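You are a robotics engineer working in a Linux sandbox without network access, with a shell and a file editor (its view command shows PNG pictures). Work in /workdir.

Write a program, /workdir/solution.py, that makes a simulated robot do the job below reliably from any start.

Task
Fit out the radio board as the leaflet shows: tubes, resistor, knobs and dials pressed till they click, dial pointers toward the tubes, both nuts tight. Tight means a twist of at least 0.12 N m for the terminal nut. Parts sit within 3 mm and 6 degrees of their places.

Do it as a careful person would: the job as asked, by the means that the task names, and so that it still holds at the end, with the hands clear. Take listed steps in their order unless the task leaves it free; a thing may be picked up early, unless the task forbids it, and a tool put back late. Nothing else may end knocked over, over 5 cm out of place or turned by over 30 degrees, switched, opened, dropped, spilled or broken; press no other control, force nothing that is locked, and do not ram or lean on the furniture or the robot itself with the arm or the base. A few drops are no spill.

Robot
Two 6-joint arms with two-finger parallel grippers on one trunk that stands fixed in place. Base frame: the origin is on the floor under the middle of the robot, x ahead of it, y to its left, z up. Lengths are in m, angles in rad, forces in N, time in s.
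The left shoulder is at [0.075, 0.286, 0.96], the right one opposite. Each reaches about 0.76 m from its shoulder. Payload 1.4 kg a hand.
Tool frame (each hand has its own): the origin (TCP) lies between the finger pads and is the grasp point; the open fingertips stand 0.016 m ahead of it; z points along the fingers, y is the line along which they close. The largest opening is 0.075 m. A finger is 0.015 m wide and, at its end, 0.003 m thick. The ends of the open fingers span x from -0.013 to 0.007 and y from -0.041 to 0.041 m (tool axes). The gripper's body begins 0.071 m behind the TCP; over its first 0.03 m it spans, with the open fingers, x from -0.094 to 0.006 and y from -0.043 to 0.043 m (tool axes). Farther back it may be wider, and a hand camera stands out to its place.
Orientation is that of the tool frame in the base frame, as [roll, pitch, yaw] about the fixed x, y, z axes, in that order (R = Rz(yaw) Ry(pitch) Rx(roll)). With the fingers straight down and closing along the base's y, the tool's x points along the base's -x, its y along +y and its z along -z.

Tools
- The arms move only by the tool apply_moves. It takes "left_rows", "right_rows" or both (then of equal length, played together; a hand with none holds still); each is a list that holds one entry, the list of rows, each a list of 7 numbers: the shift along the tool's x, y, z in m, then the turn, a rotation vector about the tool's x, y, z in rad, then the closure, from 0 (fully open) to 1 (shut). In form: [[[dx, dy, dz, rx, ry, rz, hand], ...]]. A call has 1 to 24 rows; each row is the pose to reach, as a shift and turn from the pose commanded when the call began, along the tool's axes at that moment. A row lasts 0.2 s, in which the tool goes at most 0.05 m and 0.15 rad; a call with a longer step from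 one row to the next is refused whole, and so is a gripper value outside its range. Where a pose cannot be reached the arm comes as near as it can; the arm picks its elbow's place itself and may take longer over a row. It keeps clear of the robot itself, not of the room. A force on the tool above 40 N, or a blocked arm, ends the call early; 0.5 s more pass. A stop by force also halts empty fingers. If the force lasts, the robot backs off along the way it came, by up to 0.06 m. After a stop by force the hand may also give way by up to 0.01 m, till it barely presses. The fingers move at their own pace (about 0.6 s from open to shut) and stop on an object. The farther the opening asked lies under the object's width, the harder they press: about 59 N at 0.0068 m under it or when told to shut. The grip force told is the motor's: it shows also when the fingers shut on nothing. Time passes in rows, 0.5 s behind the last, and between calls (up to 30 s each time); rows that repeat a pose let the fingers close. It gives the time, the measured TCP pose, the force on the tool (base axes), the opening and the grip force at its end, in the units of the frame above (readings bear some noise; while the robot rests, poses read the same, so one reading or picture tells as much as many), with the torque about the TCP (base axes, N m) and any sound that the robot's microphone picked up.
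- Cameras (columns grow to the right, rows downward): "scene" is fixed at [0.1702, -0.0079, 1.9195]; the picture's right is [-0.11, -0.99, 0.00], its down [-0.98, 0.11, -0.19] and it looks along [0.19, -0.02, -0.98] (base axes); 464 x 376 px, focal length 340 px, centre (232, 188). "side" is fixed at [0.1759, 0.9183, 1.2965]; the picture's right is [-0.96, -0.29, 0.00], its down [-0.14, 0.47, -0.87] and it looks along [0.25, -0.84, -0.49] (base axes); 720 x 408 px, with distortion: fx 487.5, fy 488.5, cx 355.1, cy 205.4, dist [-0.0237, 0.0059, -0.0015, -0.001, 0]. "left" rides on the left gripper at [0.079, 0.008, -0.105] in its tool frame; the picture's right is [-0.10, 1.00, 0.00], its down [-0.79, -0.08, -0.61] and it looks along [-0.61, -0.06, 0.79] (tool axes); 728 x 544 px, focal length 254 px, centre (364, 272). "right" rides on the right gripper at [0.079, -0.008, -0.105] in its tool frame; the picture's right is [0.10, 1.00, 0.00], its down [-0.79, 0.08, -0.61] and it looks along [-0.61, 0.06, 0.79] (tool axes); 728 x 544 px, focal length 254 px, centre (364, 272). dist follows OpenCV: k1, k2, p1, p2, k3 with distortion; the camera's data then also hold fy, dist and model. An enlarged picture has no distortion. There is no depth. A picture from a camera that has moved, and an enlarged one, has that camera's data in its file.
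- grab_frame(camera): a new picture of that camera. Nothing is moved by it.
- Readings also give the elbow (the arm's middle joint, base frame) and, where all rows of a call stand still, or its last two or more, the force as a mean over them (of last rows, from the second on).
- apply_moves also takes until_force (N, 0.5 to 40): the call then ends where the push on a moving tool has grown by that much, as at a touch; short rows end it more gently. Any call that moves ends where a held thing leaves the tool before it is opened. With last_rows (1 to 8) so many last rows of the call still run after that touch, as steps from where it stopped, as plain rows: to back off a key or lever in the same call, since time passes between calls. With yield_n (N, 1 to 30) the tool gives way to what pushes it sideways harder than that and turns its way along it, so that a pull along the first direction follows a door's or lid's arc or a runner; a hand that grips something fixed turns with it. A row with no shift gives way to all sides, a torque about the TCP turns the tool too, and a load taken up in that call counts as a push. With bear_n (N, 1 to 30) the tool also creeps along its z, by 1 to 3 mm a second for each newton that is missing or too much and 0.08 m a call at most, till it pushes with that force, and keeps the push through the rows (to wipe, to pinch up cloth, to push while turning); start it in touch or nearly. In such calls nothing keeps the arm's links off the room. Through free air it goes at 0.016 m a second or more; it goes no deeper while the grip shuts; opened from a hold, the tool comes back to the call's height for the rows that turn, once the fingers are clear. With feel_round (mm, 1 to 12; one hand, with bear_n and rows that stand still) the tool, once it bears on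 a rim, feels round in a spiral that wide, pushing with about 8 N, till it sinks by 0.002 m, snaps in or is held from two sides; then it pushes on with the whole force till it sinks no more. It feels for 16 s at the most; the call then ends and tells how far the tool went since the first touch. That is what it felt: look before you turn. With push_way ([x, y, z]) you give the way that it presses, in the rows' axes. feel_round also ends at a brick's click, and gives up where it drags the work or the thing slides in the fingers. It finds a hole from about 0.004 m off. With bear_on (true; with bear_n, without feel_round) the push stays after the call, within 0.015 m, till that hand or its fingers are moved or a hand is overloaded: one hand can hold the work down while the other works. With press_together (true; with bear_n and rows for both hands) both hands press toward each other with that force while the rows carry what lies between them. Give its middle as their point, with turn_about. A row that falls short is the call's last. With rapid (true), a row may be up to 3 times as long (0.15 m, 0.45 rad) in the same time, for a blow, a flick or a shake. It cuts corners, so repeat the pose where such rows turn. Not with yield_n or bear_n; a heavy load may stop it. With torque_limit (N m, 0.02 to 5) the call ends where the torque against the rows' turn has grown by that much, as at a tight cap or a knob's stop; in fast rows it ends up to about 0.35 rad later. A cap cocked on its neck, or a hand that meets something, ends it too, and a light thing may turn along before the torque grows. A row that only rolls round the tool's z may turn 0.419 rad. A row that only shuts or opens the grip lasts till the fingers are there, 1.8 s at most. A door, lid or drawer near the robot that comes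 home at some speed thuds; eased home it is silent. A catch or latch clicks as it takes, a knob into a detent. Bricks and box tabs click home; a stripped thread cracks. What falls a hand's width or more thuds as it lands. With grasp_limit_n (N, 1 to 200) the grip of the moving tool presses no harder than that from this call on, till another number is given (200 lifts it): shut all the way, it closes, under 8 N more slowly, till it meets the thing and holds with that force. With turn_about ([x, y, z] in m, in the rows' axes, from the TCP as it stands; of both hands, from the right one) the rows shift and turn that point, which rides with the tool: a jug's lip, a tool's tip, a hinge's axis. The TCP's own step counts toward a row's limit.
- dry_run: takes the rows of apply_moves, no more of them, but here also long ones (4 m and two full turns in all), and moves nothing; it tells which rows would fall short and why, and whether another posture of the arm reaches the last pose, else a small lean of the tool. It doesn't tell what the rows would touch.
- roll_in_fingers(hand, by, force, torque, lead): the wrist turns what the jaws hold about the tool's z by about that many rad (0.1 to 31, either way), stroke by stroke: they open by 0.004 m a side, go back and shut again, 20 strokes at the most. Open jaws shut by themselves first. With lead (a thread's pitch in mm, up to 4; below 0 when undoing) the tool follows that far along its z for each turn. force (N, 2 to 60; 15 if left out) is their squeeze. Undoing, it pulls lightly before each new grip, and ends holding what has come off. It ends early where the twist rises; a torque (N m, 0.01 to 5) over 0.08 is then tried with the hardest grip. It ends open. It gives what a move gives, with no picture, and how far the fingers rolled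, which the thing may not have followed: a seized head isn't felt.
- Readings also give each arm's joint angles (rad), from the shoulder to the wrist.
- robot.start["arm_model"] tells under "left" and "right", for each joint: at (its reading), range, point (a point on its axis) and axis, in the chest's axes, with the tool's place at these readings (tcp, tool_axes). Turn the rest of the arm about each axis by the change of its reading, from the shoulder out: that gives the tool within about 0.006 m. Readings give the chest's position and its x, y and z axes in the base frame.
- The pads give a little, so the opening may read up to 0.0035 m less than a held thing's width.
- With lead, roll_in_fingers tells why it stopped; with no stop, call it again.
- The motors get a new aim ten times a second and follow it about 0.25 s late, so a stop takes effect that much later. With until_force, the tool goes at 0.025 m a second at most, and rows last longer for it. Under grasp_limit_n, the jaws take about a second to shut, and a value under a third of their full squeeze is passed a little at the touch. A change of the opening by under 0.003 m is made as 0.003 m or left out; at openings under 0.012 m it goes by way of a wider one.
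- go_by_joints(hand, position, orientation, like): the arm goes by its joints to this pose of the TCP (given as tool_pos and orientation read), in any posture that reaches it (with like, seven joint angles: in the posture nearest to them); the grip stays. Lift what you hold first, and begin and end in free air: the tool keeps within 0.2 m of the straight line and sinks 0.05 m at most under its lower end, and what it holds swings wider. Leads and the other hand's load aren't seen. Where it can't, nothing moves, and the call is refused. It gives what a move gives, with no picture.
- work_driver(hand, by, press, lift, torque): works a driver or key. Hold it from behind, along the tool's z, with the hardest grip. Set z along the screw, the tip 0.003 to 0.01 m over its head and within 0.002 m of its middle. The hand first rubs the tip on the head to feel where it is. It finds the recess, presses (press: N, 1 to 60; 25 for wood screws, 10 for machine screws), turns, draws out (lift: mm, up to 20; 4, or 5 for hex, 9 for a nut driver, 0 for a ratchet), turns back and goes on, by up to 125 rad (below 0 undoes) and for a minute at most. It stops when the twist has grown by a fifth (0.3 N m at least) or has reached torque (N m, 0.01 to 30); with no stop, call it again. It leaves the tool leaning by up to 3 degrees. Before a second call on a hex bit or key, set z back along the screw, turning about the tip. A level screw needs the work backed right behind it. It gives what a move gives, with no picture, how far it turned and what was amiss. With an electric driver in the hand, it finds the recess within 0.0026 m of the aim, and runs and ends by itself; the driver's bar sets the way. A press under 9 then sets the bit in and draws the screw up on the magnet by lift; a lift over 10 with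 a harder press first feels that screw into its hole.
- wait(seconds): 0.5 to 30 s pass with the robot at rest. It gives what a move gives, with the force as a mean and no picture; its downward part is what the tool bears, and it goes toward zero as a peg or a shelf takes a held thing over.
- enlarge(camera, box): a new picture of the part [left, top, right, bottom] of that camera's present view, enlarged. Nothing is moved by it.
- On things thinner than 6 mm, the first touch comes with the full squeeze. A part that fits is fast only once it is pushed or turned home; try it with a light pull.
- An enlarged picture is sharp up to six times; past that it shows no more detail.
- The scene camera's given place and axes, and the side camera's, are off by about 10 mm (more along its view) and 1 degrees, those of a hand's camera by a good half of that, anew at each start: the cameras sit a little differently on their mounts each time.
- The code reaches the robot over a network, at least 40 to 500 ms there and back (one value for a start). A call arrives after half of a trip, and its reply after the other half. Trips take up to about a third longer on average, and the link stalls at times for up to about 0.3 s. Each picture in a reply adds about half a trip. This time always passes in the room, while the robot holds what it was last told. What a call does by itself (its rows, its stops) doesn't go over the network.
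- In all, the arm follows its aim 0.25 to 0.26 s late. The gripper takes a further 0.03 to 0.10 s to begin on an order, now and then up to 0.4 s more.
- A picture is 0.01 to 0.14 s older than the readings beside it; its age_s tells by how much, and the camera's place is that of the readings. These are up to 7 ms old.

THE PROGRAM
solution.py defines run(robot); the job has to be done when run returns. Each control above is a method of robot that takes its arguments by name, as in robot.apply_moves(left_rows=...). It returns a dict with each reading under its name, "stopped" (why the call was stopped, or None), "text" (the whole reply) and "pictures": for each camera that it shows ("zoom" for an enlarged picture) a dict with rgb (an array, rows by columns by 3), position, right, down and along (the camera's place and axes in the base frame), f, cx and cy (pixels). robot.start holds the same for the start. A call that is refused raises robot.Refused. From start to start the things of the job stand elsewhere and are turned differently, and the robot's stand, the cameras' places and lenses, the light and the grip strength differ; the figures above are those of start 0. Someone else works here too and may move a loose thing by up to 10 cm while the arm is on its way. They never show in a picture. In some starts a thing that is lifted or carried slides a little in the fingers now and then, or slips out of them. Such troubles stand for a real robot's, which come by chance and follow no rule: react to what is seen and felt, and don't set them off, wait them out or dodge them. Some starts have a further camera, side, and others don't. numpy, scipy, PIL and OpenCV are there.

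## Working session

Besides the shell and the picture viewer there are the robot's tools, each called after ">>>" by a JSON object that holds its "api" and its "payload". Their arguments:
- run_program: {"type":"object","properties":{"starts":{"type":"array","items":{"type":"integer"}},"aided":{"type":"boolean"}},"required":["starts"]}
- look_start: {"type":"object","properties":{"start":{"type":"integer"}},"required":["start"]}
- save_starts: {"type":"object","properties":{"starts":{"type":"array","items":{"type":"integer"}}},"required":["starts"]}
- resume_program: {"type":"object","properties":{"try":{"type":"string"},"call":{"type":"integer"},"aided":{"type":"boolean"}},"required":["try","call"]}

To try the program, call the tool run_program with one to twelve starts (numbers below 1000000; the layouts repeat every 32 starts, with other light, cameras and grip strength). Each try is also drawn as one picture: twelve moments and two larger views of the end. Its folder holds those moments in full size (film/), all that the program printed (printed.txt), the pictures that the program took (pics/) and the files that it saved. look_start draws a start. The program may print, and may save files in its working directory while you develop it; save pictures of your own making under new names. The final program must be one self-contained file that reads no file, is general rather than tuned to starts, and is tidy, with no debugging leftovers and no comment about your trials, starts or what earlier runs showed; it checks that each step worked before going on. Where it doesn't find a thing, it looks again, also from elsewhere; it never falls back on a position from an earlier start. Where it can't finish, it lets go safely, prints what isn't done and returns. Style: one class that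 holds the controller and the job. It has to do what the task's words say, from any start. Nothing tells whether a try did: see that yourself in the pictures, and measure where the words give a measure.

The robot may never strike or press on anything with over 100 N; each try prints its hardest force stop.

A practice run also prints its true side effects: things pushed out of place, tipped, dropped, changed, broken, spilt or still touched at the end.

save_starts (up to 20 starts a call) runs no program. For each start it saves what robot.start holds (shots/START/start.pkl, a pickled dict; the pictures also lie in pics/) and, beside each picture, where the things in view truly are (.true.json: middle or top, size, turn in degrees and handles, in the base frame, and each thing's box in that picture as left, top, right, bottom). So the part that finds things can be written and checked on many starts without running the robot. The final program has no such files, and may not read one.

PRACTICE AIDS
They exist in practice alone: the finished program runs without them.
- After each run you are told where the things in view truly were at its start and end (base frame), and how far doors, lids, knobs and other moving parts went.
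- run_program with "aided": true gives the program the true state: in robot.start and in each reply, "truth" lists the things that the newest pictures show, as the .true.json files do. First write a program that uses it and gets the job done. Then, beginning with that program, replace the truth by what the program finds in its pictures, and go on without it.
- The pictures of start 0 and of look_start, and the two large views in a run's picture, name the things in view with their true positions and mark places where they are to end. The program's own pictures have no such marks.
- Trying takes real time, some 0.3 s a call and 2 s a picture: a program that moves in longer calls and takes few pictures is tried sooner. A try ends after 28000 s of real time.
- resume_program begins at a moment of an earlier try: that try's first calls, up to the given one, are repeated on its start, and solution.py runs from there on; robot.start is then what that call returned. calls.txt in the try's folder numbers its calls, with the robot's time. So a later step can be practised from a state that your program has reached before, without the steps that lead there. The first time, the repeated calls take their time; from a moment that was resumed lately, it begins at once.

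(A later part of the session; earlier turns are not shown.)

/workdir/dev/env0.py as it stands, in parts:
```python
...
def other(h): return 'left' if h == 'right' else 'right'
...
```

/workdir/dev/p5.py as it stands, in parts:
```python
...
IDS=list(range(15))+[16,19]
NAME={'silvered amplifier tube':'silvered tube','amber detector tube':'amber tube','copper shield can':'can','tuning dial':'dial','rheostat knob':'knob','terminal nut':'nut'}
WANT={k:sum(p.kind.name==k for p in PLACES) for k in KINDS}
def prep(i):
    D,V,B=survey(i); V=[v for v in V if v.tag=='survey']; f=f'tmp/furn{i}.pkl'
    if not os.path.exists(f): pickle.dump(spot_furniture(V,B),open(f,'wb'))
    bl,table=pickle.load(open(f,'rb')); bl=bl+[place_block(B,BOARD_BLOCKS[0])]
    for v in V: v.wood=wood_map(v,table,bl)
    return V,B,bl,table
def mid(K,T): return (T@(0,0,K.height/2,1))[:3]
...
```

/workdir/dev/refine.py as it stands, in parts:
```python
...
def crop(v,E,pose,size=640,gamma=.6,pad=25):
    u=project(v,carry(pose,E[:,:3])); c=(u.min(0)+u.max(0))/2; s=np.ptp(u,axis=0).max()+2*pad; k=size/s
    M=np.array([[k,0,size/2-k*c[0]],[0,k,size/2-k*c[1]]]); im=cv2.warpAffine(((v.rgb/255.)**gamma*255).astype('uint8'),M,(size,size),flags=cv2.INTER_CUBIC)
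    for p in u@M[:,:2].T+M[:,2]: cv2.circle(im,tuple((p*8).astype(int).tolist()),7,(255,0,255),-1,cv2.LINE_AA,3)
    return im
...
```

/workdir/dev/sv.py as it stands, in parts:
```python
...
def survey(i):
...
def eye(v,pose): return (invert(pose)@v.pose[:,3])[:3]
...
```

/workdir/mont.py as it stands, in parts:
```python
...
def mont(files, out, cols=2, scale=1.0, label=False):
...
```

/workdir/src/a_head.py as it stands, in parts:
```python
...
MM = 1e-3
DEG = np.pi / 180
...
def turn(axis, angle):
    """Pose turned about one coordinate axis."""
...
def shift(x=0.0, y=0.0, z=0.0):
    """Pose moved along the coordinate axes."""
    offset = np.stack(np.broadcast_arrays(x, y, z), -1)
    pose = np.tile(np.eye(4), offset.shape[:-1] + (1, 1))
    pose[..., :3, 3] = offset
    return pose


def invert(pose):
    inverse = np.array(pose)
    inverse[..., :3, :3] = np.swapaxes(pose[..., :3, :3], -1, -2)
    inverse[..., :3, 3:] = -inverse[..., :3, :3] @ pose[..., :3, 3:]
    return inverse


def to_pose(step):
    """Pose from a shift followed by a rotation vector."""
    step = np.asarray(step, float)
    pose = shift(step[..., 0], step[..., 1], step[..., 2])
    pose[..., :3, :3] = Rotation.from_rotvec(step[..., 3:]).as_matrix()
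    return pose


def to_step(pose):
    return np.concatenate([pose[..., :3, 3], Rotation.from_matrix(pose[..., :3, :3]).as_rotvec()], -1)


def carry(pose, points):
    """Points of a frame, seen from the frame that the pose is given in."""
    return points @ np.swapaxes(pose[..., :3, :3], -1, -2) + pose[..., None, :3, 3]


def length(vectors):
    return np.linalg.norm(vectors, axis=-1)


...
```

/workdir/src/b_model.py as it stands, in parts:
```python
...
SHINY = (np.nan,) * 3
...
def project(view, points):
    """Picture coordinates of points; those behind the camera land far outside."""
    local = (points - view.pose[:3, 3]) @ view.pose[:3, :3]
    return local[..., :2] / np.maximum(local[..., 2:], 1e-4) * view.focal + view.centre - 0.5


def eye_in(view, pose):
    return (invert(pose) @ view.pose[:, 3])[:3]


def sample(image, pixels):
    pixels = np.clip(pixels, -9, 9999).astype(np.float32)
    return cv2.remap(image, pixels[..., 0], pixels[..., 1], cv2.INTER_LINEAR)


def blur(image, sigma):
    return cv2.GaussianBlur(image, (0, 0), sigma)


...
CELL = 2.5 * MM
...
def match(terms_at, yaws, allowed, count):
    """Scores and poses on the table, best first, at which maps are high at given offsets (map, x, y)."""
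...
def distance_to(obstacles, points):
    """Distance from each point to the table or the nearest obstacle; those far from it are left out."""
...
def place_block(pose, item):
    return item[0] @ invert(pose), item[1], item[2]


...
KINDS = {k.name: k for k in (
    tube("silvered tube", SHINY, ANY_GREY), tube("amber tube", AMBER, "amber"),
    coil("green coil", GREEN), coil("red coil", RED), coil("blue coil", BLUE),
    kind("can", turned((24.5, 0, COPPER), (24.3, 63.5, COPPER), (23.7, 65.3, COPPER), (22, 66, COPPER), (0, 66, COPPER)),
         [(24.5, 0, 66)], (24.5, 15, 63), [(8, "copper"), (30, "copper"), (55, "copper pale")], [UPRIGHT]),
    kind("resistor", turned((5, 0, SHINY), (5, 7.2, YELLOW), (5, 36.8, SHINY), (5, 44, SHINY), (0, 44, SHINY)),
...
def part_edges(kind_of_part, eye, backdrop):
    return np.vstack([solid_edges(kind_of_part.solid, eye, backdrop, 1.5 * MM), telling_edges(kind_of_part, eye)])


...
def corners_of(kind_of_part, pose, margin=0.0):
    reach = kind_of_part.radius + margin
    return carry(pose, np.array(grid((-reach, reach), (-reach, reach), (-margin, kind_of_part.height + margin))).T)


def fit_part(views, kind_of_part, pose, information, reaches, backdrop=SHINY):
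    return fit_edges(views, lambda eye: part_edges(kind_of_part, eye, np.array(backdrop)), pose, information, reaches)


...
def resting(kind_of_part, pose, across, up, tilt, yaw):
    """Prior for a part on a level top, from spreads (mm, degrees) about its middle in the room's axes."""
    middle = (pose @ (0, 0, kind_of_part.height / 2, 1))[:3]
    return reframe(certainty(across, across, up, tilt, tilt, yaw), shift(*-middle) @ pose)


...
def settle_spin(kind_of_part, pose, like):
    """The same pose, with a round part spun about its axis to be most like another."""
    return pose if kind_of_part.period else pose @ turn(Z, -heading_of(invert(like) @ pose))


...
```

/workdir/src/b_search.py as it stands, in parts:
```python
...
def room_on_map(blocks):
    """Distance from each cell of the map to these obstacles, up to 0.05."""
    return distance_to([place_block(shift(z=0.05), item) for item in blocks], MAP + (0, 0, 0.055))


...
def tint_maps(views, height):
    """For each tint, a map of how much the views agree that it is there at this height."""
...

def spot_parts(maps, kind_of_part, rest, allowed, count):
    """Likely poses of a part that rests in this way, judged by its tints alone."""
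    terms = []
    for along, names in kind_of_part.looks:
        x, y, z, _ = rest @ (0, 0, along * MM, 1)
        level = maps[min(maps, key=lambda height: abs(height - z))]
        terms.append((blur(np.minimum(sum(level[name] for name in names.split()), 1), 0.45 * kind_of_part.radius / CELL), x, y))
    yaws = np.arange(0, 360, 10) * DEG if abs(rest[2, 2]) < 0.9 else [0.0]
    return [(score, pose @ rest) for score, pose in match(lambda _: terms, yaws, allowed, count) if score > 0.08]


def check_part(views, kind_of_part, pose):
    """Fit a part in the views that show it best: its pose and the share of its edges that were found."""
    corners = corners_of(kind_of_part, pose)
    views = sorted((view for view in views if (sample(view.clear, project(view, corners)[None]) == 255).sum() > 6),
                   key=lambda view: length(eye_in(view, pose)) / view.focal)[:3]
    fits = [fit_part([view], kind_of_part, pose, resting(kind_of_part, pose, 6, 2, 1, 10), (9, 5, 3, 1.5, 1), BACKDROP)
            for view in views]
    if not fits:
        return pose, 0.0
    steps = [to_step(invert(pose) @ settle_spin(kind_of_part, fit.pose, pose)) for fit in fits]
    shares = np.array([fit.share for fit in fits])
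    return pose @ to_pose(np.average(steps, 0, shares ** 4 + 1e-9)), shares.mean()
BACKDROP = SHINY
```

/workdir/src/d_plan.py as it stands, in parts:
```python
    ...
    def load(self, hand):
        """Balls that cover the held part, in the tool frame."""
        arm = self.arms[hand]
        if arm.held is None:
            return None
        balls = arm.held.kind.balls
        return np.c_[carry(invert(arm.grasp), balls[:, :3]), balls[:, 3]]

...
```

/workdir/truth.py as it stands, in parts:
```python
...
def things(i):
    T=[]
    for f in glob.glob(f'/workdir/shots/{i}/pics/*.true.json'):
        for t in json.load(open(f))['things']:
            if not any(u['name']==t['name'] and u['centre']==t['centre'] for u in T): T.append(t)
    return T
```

View /workdir/tmp/a.png

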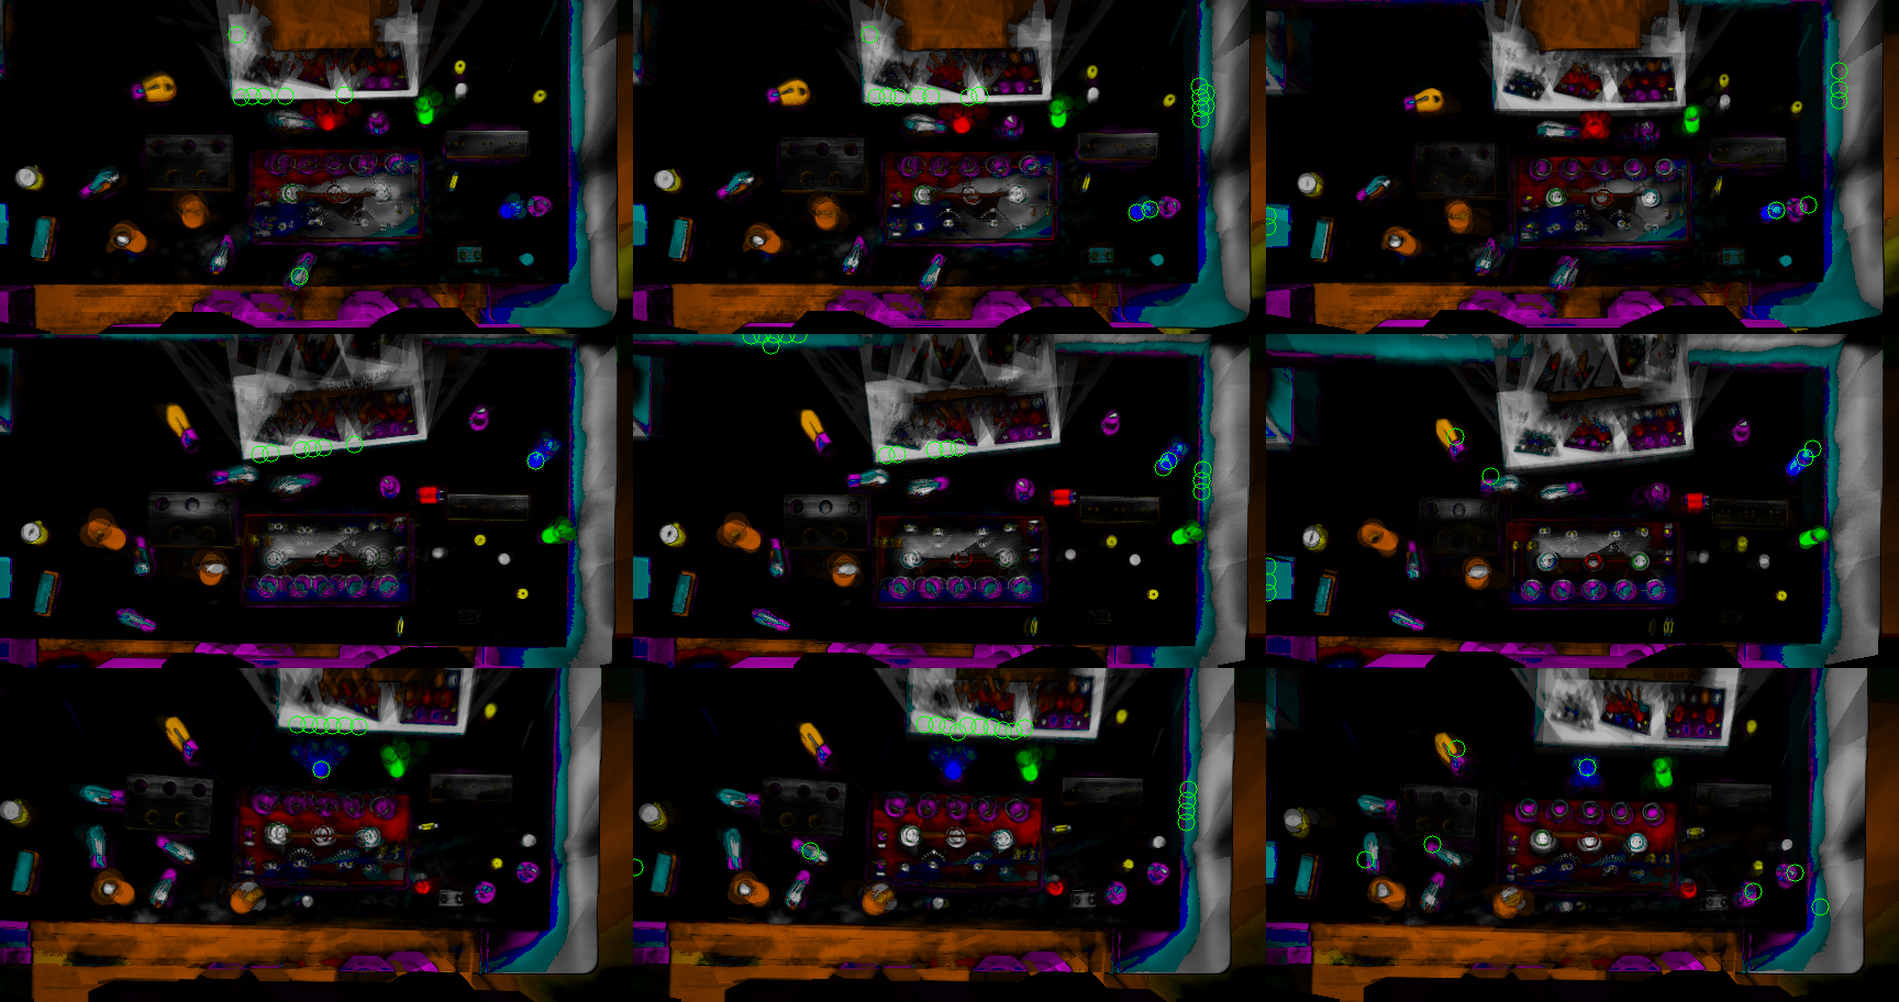

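```bash
cd /workdir && python - <<'E'
s=open('/workdir/src/b_search.py').read()
a=s.index('def spot_parts'); 
s=s[:a]+'''def spot_parts(maps, kind_of_part, rest, allowed, count):
    """Likely poses, with their scores, of a part that rests in this way, judged by its tints alone."""
    terms, cells = [], kind_of_part.radius / CELL
    for along, names in kind_of_part.looks:
        x, y, z, _ = rest @ (0, 0, along * MM, 1)
        level = maps[min(maps, key=lambda height: abs(height - z))]
        evidence = np.minimum(sum(level[name] for name in names.split()), 1)
        terms.append((blur(evidence, 0.45 * cells) - blur(evidence, 2 * cells), x, y))
    yaws = np.arange(0, 360, 10) * DEG if abs(rest[2, 2]) < 0.9 else [0.0]
    ends = (0, np.pi) if len(yaws) > 1 else (0,)
    return [(score, pose @ turn(Z, end) @ rest) for score, pose in match(lambda _: terms, yaws, allowed, count)
            for end in ends if score > 0.04]


def check_part(views, kind_of_part, pose):
    """Fit a part in the views that show it best: its pose and the share of its edges that were found."""
    corners = corners_of(kind_of_part, pose)
    views = sorted((view for view in views if (sample(view.clear, project(view, corners)[None]) == 255).sum() > 6),
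                   key=lambda view: length(eye_in(view, pose)) / view.focal)[:3]
    share = 0.0
    for spread, reaches in ((10, (14, 9, 5, 3, 1.5)), (4, (6, 3, 1.5, 1))):
        if views:
            prior = resting(kind_of_part, pose, spread, 1.5, 1, 1.5 * spread)
            fits = [fit_part([view], kind_of_part, pose, prior, reaches) for view in views]
            steps = [to_step(invert(pose) @ settle_spin(kind_of_part, fit.pose, pose)) for fit in fits]
            shares = np.array([fit.share for fit in fits])
            pose, share = pose @ to_pose(np.average(steps, 0, shares ** 6 + 1e-12)), shares.mean()
        if share < 0.3:
            break
    return pose, share


def middle_of(kind_of_part, pose):
    return (pose @ (0, 0, kind_of_part.height / 2, 1))[..., :3]


def blocks_of(kind_of_part, pose):
    return [place_block(pose, item) for item in kind_of_part.blocks]


def search_parts(views, maps, kind_of_part, allowed, count):
    """The most convincing poses of so many parts of a kind, or of fewer if there are no more."""
    found = []
    for order, rest in enumerate(kind_of_part.rests):
        for score, pose in spot_parts(maps, kind_of_part, rest, allowed, count + (2 if order else 4)):
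            pose, share = check_part(views, kind_of_part, pose)
            found.append((share + 0.5 * min(score, 0.4), pose, share, score))
    chosen = []
    for merit, pose, share, score in sorted(found, key=lambda entry: -entry[0]):
        taken = [item for other in chosen for item in blocks_of(kind_of_part, other[1])]
        if distance_to(taken, middle_of(kind_of_part, pose)[None] + (0, 0, 2 * MM))[0] > 0.5 * kind_of_part.radius:
            chosen.append((merit, pose, share, score))
    return chosen
'''
open('/workdir/src/b_search.py','w').write(s)
E
cat > dev/p8.py <<'E'
exec(open('dev/p5.py').read().split("if __name__")[0])
ORDER=['green coil','red coil','blue coil','amber tube','can','dial','silvered tube','knob','nut','resistor']
for i in map(int,sys.argv[1:]):
    t0=time.time(); V,B,bl,table=prep(i)
    maps={h:tint_maps(V,h) for h in (.007,.017,.035,.06)}
    taken=bl[:2]+bl[-1:]; R={}
    for k in ORDER:
        K=KINDS[k]; R[k]=search_parts(V,maps,K,table&(room_on_map(taken)>.6*K.radius),WANT[k])
        for c in R[k][:WANT[k]]: taken+=blocks_of(K,c[1])
    pickle.dump((R,B,time.time()-t0),open(f'tmp/res{i}.pkl','wb'))
E
cat > dev/p9.py <<'E'
exec(open('dev/p5.py').read().split("if __name__")[0])
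import collections; G=collections.defaultdict(list); N=collections.defaultdict(list)
for i in IDS:
    R,B,t=pickle.load(open(f'tmp/res{i}.pkl','rb')); TT=[(NAME.get(t['name'],t['name']),np.array(t['centre'])) for t in things(i)][1:]
    pairs=[(n,c,min((mid(KINDS[n],r[1]) for r in R[n][:WANT[n]]),key=lambda m:length(m-c),default=c+1)) for n,c in TT]
    P=np.array([p[1] for p in pairs]); Q=np.array([p[2] for p in pairs])
    f=lambda x:(carry(shift(x[0],x[1])@turn(Z,x[2]),P)-Q)
    e=f(least_squares(lambda x:f(x)[:,:2].ravel(),[0,0,0],loss='cauchy',f_scale=.003).x)*1e3
    print(i,round(t),'med',np.median(length(e)).round(1),[(p[0],p[1].round(2).tolist(),d.round().tolist()) for p,d in zip(pairs,e) if length(d)>8],{k:len(R[k]) for k in R if len(R[k])<WANT[k]})
    for k in R: G[k]+=[(r[0],r[2],r[3],i) for r in R[k][:WANT[k]]]; N[k]+=[(r[0],r[2],r[3],i) for r in R[k][WANT[k]:WANT[k]+1]]
for k in G: print(k,'\n  worst',*np.array(sorted(G[k])[:4]),'\n  next ',*np.array(sorted(N[k])[::-1][:4]))
E
(python dev/p8.py 0 1 2 3 4 5 6 7 8 & python dev/p8.py 9 10 11 12 13 14 16 19; wait) 2>&1 | tail -30; python dev/p9.py
```

```text
0 14 med 4.2 [('can', [0.33, 0.41, 0.77], [-1.0, -5.0, 7.0]), ('silvered tube', [0.59, 0.05, 0.76], [335.0, 17.0, 1.0]), ('dial', [0.6, -0.14, 0.75], [200.0, 301.0, 0.0])] {}
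1 13 med 3.8 [('can', [0.64, 0.19, 0.77], [-6.0, -1.0, 9.0]), ('can', [0.42, 0.46, 0.77], [-1.0, -4.0, 8.0]), ('dial', [0.51, -0.3, 0.75], [-145.0, -205.0, -0.0]), ('dial', [0.73, -0.47, 0.75], [69.0, -377.0, -0.0])] {}
2 15 med 3.8 [('can', [0.63, 0.01, 0.77], [-5.0, 0.0, 8.0]), ('silvered tube', [0.36, 0.4, 0.76], [1.0, 152.0, 2.0]), ('dial', [0.61, -0.19, 0.75], [-96.0, -609.0, 0.0]), ('dial', [0.3, -0.16, 0.75], [-66.0, -574.0, 1.0])] {}
3 13 med 3.6 [('silvered tube', [0.46, 0.33, 0.79], [-125.0, -76.0, 35.0])] {}
4 15 med 4.1 [('silvered tube', [0.67, 0.29, 0.76], [-79.0, 96.0, -1.0]), ('silvered tube', [0.62, 0.58, 0.76], [140.0, 41.0, 3.0]), ('dial', [0.47, -0.25, 0.75], [-309.0, 53.0, -0.0]), ('dial', [0.39, -0.43, 0.75], [-392.0, -132.0, -0.0])] {}
5 14 med 4.2 [('can', [0.22, 0.41, 0.77], [3.0, -1.0, 8.0]), ('silvered tube', [0.34, 0.38, 0.76], [-17.0, 15.0, 1.0]), ('silvered tube', [0.35, 0.26, 0.76], [-7.0, -103.0, 1.0]), ('dial', [0.7, -0.35, 0.75], [387.0, 101.0, 1.0])] {}
6 14 med 4.3 [('silvered tube', [0.64, 0.33, 0.76], [73.0, 192.0, -0.0]), ('dial', [0.64, -0.45, 0.75], [244.0, 14.0, 1.0]), ('nut', [0.22, -0.16, 0.75], [-89.0, 180.0, 1.0])] {}
7 12 med 6.2 [('can', [0.42, 0.44, 0.77], [-2.0, -3.0, 7.0]), ('silvered tube', [0.21, 0.35, 0.76], [-102.0, 57.0, -30.0]), ('silvered tube', [0.34, 0.29, 0.76], [21.0, -9.0, -30.0]), ('silvered tube', [0.56, 0.17, 0.76], [-62.0, 157.0, -0.0]), ('silvered tube', [0.32, 0.38, 0.76], [5.0, 87.0, -30.0]), ('dial', [0.25, -0.1, 0.75], [-332.0, 119.0, -1.0]), ('dial', [0.71, -0.34, 0.75], [134.0, -132.0, -1.0])] {}
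8 15 med 3.1 [('can', [0.42, 0.29, 0.77], [-3.0, -3.0, 8.0]), ('can', [0.42, 0.47, 0.77], [-1.0, -5.0, 8.0]), ('silvered tube', [0.53, 0.58, 0.76], [-104.0, 23.0, 2.0]), ('silvered tube', [0.66, 0.23, 0.76], [-47.0, -38.0, -0.0]), ('dial', [0.64, -0.07, 0.75], [-117.0, 234.0, -0.0]), ('dial', [0.45, -0.35, 0.75], [-305.0, -48.0, -0.0])] {}
9 15 med 3.3 [('dial', [0.28, -0.24, 0.75], [-114.0, 292.0, -0.0]), ('dial', [0.39, -0.36, 0.75], [-6.0, 167.0, -0.0])] {}
10 14 med 4.3 [('can', [0.67, 0.02, 0.77], [-7.0, 0.0, 9.0]), ('can', [0.36, 0.41, 0.77], [0.0, -4.0, 7.0]), ('silvered tube', [0.49, 0.47, 0.76], [115.0, -129.0, 1.0]), ('silvered tube', [0.34, 0.22, 0.76], [-12.0, 0.0, -1.0]), ('dial', [0.36, -0.43, 0.75], [-194.0, -18.0, -0.0]), ('dial', [0.44, -0.5, 0.75], [-111.0, -92.0, -0.0])] {}
11 14 med 2.9 [('red coil', [0.52, -0.26, 0.76], [12.0, -0.0, -13.0]), ('silvered tube', [0.37, 0.39, 0.76], [25.0, 7.0, -30.0]), ('dial', [0.55, -0.16, 0.75], [-71.0, 342.0, -0.0]), ('dial', [0.71, -0.36, 0.75], [83.0, 136.0, -0.0])] {}
12 15 med 4.9 [('can', [0.38, 0.19, 0.77], [0.0, -0.0, 8.0]), ('can', [0.42, 0.4, 0.77], [1.0, -4.0, 7.0]), ('silvered tube', [0.35, 0.28, 0.76], [26.0, -5.0, -30.0]), ('silvered tube', [0.66, 0.02, 0.76], [-23.0, -110.0, 2.0]), ('dial', [0.65, -0.21, 0.75], [316.0, 272.0, -0.0]), ('dial', [0.45, -0.3, 0.75], [109.0, 184.0, -0.0]), ('knob', [0.8, -0.34, 0.75], [345.0, -40.0, -1.0])] {}
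13 14 med 4.5 [('can', [0.47, 0.4, 0.77], [-1.0, -4.0, 7.0]), ('silvered tube', [0.48, 0.52, 0.76], [-129.0, -29.0, 3.0]), ('dial', [0.37, 0.01, 0.75], [-26.0, 365.0, 2.0])] {}
14 15 med 4.0 [('can', [0.79, 0.44, 0.77], [-7.0, -3.0, 7.0]), ('silvered tube', [0.4, 0.54, 0.76], [-216.0, -43.0, 3.0]), ('dial', [0.73, -0.37, 0.75], [370.0, 52.0, -1.0]), ('dial', [0.34, -0.08, 0.75], [-28.0, 342.0, -1.0])] {}
16 15 med 3.0 [('silvered tube', [0.24, 0.29, 0.76], [-86.0, -214.0, 2.0]), ('dial', [0.31, -0.32, 0.75], [67.0, -625.0, 1.0]), ('dial', [0.42, -0.33, 0.75], [174.0, -632.0, 1.0])] {}
19 15 med 3.7 [('can', [0.35, 0.44, 0.77], [-1.0, -6.0, 7.0]), ('dial', [0.37, -0.38, 0.75], [-47.0, 101.0, 2.0])] {}
green coil 
  worst [ 0.88  0.68  0.41 19.  ] [ 0.93  0.73  0.52 12.  ] [0.94 0.74 0.53 2.  ] [0.94 0.74 0.48 7.  ] 
  next  [ 0.57  0.37  0.57 10.  ] [ 0.53  0.35  0.35 11.  ] [0.53 0.35 0.35 9.  ] [ 0.52  0.35  0.35 14.  ]
red coil 
  worst [ 0.45  0.25  0.57 11.  ] [ 0.79  0.59  0.42 19.  ] [ 0.89  0.7   0.38 10.  ] [0.9  0.7  0.53 1.  ] 
  next  [ 0.64  0.44  0.61 13.  ] [0.6  0.45 0.3  9.  ] [ 0.58  0.38  0.4  12.  ] [0.55 0.35 0.43 7.  ]
blue coil 
  worst [ 0.91  0.71  0.48 16.  ] [0.93 0.73 0.52 7.  ] [ 0.93  0.73  0.54 19.  ] [0.94 0.74 0.49 2.  ] 
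  next  [0.62 0.42 0.59 8.  ] [0.61 0.41 0.48 6.  ] [ 0.61  0.41  0.56 10.  ] [0.6  0.4  0.39 5.  ]
amber tube 
  worst [0.84 0.72 0.22 7.  ] [ 0.85  0.68  0.34 12.  ] [0.86 0.67 0.39 4.  ] [ 0.87  0.7   0.34 13.  ] 
  next  [0.62 0.52 0.2  3.  ] [0.54 0.4  0.27 2.  ] [0.54 0.48 0.12 6.  ] [0.52 0.39 0.26 0.  ]
can 
  worst [0.84 0.64 0.47 0.  ] [ 0.84  0.66  0.36 19.  ] [0.9  0.71 0.37 7.  ] [0.96 0.82 0.27 3.  ] 
  next  [ 0.46  0.26  0.45 16.  ] [ 0.42  0.26  0.31 14.  ] [0.38 0.29 0.19 6.  ] [0.38 0.18 0.43 1.  ]
dial 
  worst [0.37 0.22 0.31 1.  ] [0.38 0.2  0.36 7.  ] [ 0.42  0.25  0.35 19.  ] [ 0.44  0.24  0.55 10.  ] 
  next  [0.5  0.3  0.49 3.  ] [0.49 0.29 0.57 6.  ] [0.49 0.29 0.48 2.  ] [0.48 0.28 0.51 5.  ]
silvered tube 
  worst [0.41 0.29 0.23 7.  ] [0.41 0.28 0.26 7.  ] [0.41 0.25 0.31 7.  ] [0.42 0.28 0.27 7.  ] 
  next  [0.61 0.44 0.36 9.  ] [0.55 0.4  0.29 2.  ] [0.54 0.41 0.26 5.  ] [ 0.53  0.36  0.35 16.  ]
knob 
  worst [ 0.71  0.51  0.46 12.  ] [0.85 0.65 0.56 1.  ] [ 0.89  0.71  0.37 19.  ] [0.9  0.74 0.32 4.  ] 
  next  [ 0.81  0.61  0.45 13.  ] [0.77 0.57 0.5  9.  ] [0.76 0.56 0.41 2.  ] [ 0.73  0.55  0.36 14.  ]
nut 
  worst [0.55 0.35 0.43 7.  ] [ 0.56  0.36  0.54 10.  ] [0.64 0.49 0.3  6.  ] [0.68 0.48 0.73 2.  ] 
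  next  [0.71 0.54 0.34 3.  ] [ 0.67  0.51  0.31 16.  ] [ 0.66  0.47  0.37 14.  ] [0.64 0.44 0.55 6.  ]
resistor 
  worst [ 0.63  0.51  0.24 12.  ] [ 0.7   0.59  0.21 10.  ] [ 0.73  0.62  0.23 16.  ] [0.75 0.63 0.26 6.  ] 
  next  [0.72 0.66 0.12 5.  ] [0.68 0.62 0.12 0.  ] [ 0.67  0.62  0.11 13.  ] [ 0.66  0.61  0.11 16.  ]
```

```bash
cd /workdir && python - <<'E'
s=open('/workdir/src/b_search.py').read()
s=s.replace("resting(kind_of_part, pose, spread, 1.5, 1, 1.5 * spread)","resting(kind_of_part, pose, spread, 0.15, 0.2, 1.5 * spread)")
s=s.replace("count + (2 if order else 4)","3 if order else 6 * count + 3")
s=s.replace("ends = (0, np.pi) if len(yaws) > 1 else (0,)","ends = np.linspace(0, 2 * np.pi, 1 if len(yaws) == 1 else 8 if kind_of_part.extras else 2, endpoint=False)")
open('/workdir/src/b_search.py','w').write(s)
E
(python dev/p8.py 0 1 2 3 4 5 6 7 8 & python dev/p8.py 9 10 11 12 13 14 16 19; wait) 2>&1 | tail -30; python dev/p9.py
cat > dev/p10.py <<'E'
exec(open('dev/p5.py').read().split("if __name__")[0]); exec(open('dev/refine.py').read().split('\n',1)[1])
out=[]
for a in sys.argv[1:]:
    i,k,j=a.split(':'); i=int(i); k=[n for n in KINDS if n.startswith(k)][0]; K=KINDS[k]; R,B,t=pickle.load(open(f'tmp/res{i}.pkl','rb'))
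    D,V,B=survey(i); V=[v for v in V if v.tag=='survey']; r=R[k][int(j)]; pose=r[1]; corners=corners_of(K,pose)
    vs=sorted((view for view in V if (sample(view.clear, project(view, corners)[None]) == 255).sum() > 6), key=lambda view: length(eye_in(view, pose)) / view.focal)[:3]
    for v in (vs+vs+vs)[:3]:
        f=fit_part([v],K,pose,resting(K,pose,4,.15,.2,6),(6,3,1.5,1))
        im=crop(v,part_edges(K,eye(v,f.pose),np.array(SHINY)),f.pose,210,pad=14); cv2.putText(im,f'{a} {f.share:.2f}',(2,12),0,.45,(0,255,0)); out.append(im)
mont(out,'tmp/a.png',9)
E
```

```text
0 27 med 1.7 [('silvered tube', [0.26, 0.04, 0.76], [6.0, 8.0, -0.0])] {}
1 29 med 2.3 [('can', [0.64, 0.19, 0.77], [-10.0, -1.0, 0.0])] {}
2 29 med 2.3 [] {}
3 26 med 1.2 [('silvered tube', [0.46, 0.33, 0.79], [-124.0, -76.0, 32.0])] {}
4 30 med 1.2 [] {}
5 24 med 1.9 [('dial', [0.7, -0.35, 0.75], [28.0, -70.0, -0.0])] {}
6 26 med 1.8 [('nut', [0.22, -0.16, 0.75], [-88.0, 179.0, -0.0])] {}
7 23 med 1.3 [('silvered tube', [0.21, 0.35, 0.76], [-121.0, 65.0, -0.0]), ('silvered tube', [0.32, 0.38, 0.76], [-14.0, 96.0, -0.0])] {}
8 29 med 2.2 [('silvered tube', [0.53, 0.58, 0.76], [3.0, 9.0, -0.0]), ('silvered tube', [0.66, 0.23, 0.76], [-62.0, -187.0, -0.0]), ('silvered tube', [0.73, 0.42, 0.76], [11.0, 8.0, -0.0]), ('dial', [0.64, -0.07, 0.75], [187.0, 283.0, 0.0])] {}
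9 28 med 0.9 [] {}
10 28 med 1.6 [('silvered tube', [0.34, 0.22, 0.76], [-68.0, -5.0, -0.0])] {}
11 27 med 1.1 [] {}
12 28 med 2.6 [] {}
13 29 med 1.5 [('silvered tube', [0.78, 0.39, 0.76], [7.0, 3.0, -0.0])] {}
14 28 med 1.1 [] {}
16 24 med 1.3 [] {}
19 27 med 2.0 [] {}
green coil 
  worst [ 0.87  0.67  0.53 19.  ] [0.89 0.69 0.39 2.  ] [0.89 0.7  0.37 5.  ] [0.89 0.69 0.44 7.  ] 
  next  [0.58 0.41 0.35 9.  ] [0.55 0.35 0.53 8.  ] [ 0.54  0.37  0.35 14.  ] [ 0.51  0.33  0.35 11.  ]
red coil 
  worst [ 0.76  0.56  0.42 19.  ] [ 0.81  0.61  0.56 11.  ] [ 0.83  0.64  0.38 10.  ] [ 0.84  0.64  0.41 14.  ] 
  next  [ 0.64  0.44  0.61 13.  ] [0.57 0.37 0.61 9.  ] [ 0.57  0.37  0.4  12.  ] [0.54 0.34 0.43 7.  ]
blue coil 
  worst [0.84 0.64 0.46 7.  ] [ 0.87  0.67  0.48 16.  ] [0.89 0.69 0.54 0.  ] [ 0.91  0.71  0.43 13.  ] 
  next  [0.6  0.4  0.39 5.  ] [0.59 0.43 0.32 2.  ] [ 0.59  0.39  0.56 10.  ] [0.58 0.38 0.59 8.  ]
amber tube 
  worst [ 0.69  0.52  0.34 13.  ] [0.76 0.65 0.22 7.  ] [0.79 0.64 0.31 8.  ] [0.8  0.63 0.35 1.  ] 
  next  [0.55 0.45 0.2  3.  ] [0.5  0.37 0.26 0.  ] [0.5  0.37 0.27 2.  ] [ 0.49  0.35  0.28 16.  ]
can 
  worst [0.63 0.43 0.43 1.  ] [ 0.64  0.46  0.36 19.  ] [0.66 0.46 0.4  0.  ] [0.66 0.46 0.45 0.  ] 
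  next  [ 0.45  0.25  0.45 16.  ] [ 0.43  0.27  0.31 14.  ] [0.4  0.33 0.14 0.  ] [0.39 0.35 0.08 9.  ]
dial 
  worst [0.49 0.33 0.32 8.  ] [0.51 0.31 0.49 5.  ] [ 0.68  0.48  0.44 16.  ] [ 0.71  0.58  0.26 12.  ] 
  next  [0.56 0.38 0.37 2.  ] [0.55 0.37 0.36 9.  ] [0.52 0.32 0.39 3.  ] [ 0.51  0.35  0.31 14.  ]
silvered tube 
  worst [0.5  0.37 0.25 7.  ] [0.5  0.3  0.49 3.  ] [0.52 0.4  0.24 7.  ] [0.53 0.37 0.32 8.  ] 
  next  [0.62 0.42 0.43 4.  ] [0.59 0.46 0.25 9.  ] [0.56 0.36 0.41 0.  ] [ 0.56  0.36  0.4  11.  ]
knob 
  worst [0.85 0.65 0.56 1.  ] [ 0.89  0.71  0.37 19.  ] [0.9  0.74 0.32 4.  ] [ 0.9   0.7   0.49 10.  ] 
  next  [ 0.74  0.54  0.44 10.  ] [0.72 0.52 0.49 6.  ] [ 0.69  0.49  0.43 14.  ] [0.68 0.48 0.46 5.  ]
nut 
  worst [0.64 0.44 0.55 6.  ] [ 0.67  0.62  0.1  10.  ] [ 0.68  0.48  0.74 12.  ] [0.68 0.48 0.73 2.  ] 
  next  [0.68 0.5  0.34 3.  ] [ 0.67  0.51  0.31 16.  ] [ 0.65  0.47  0.37 14.  ] [0.63 0.43 0.39 5.  ]
resistor 
  worst [ 0.63  0.51  0.24 12.  ] [0.67 0.54 0.26 6.  ] [ 0.69  0.59  0.21 10.  ] [ 0.73  0.61  0.23 16.  ] 
  next  [0.79 0.74 0.1  4.  ] [0.76 0.71 0.1  5.  ] [0.73 0.68 0.1  9.  ] [ 0.69  0.64  0.09 13.  ]
```

```bash
cd /workdir && python dev/p10.py 0:can:0 1:can:1 19:can:1 5:dial:1 8:dial:1 16:dial:1 7:silv:2 7:silv:3 8:silv:3 4:silv:4 10:silv:3 0:silv:3 10:knob:2 6:knob:2 1:knob:1 6:nut:1 10:nut:1 12:nut:1 3:nut:2 16:nut:2 2:nut:1 12:res:0 4:res:1 4:res:0
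```

```text
(no output)
```

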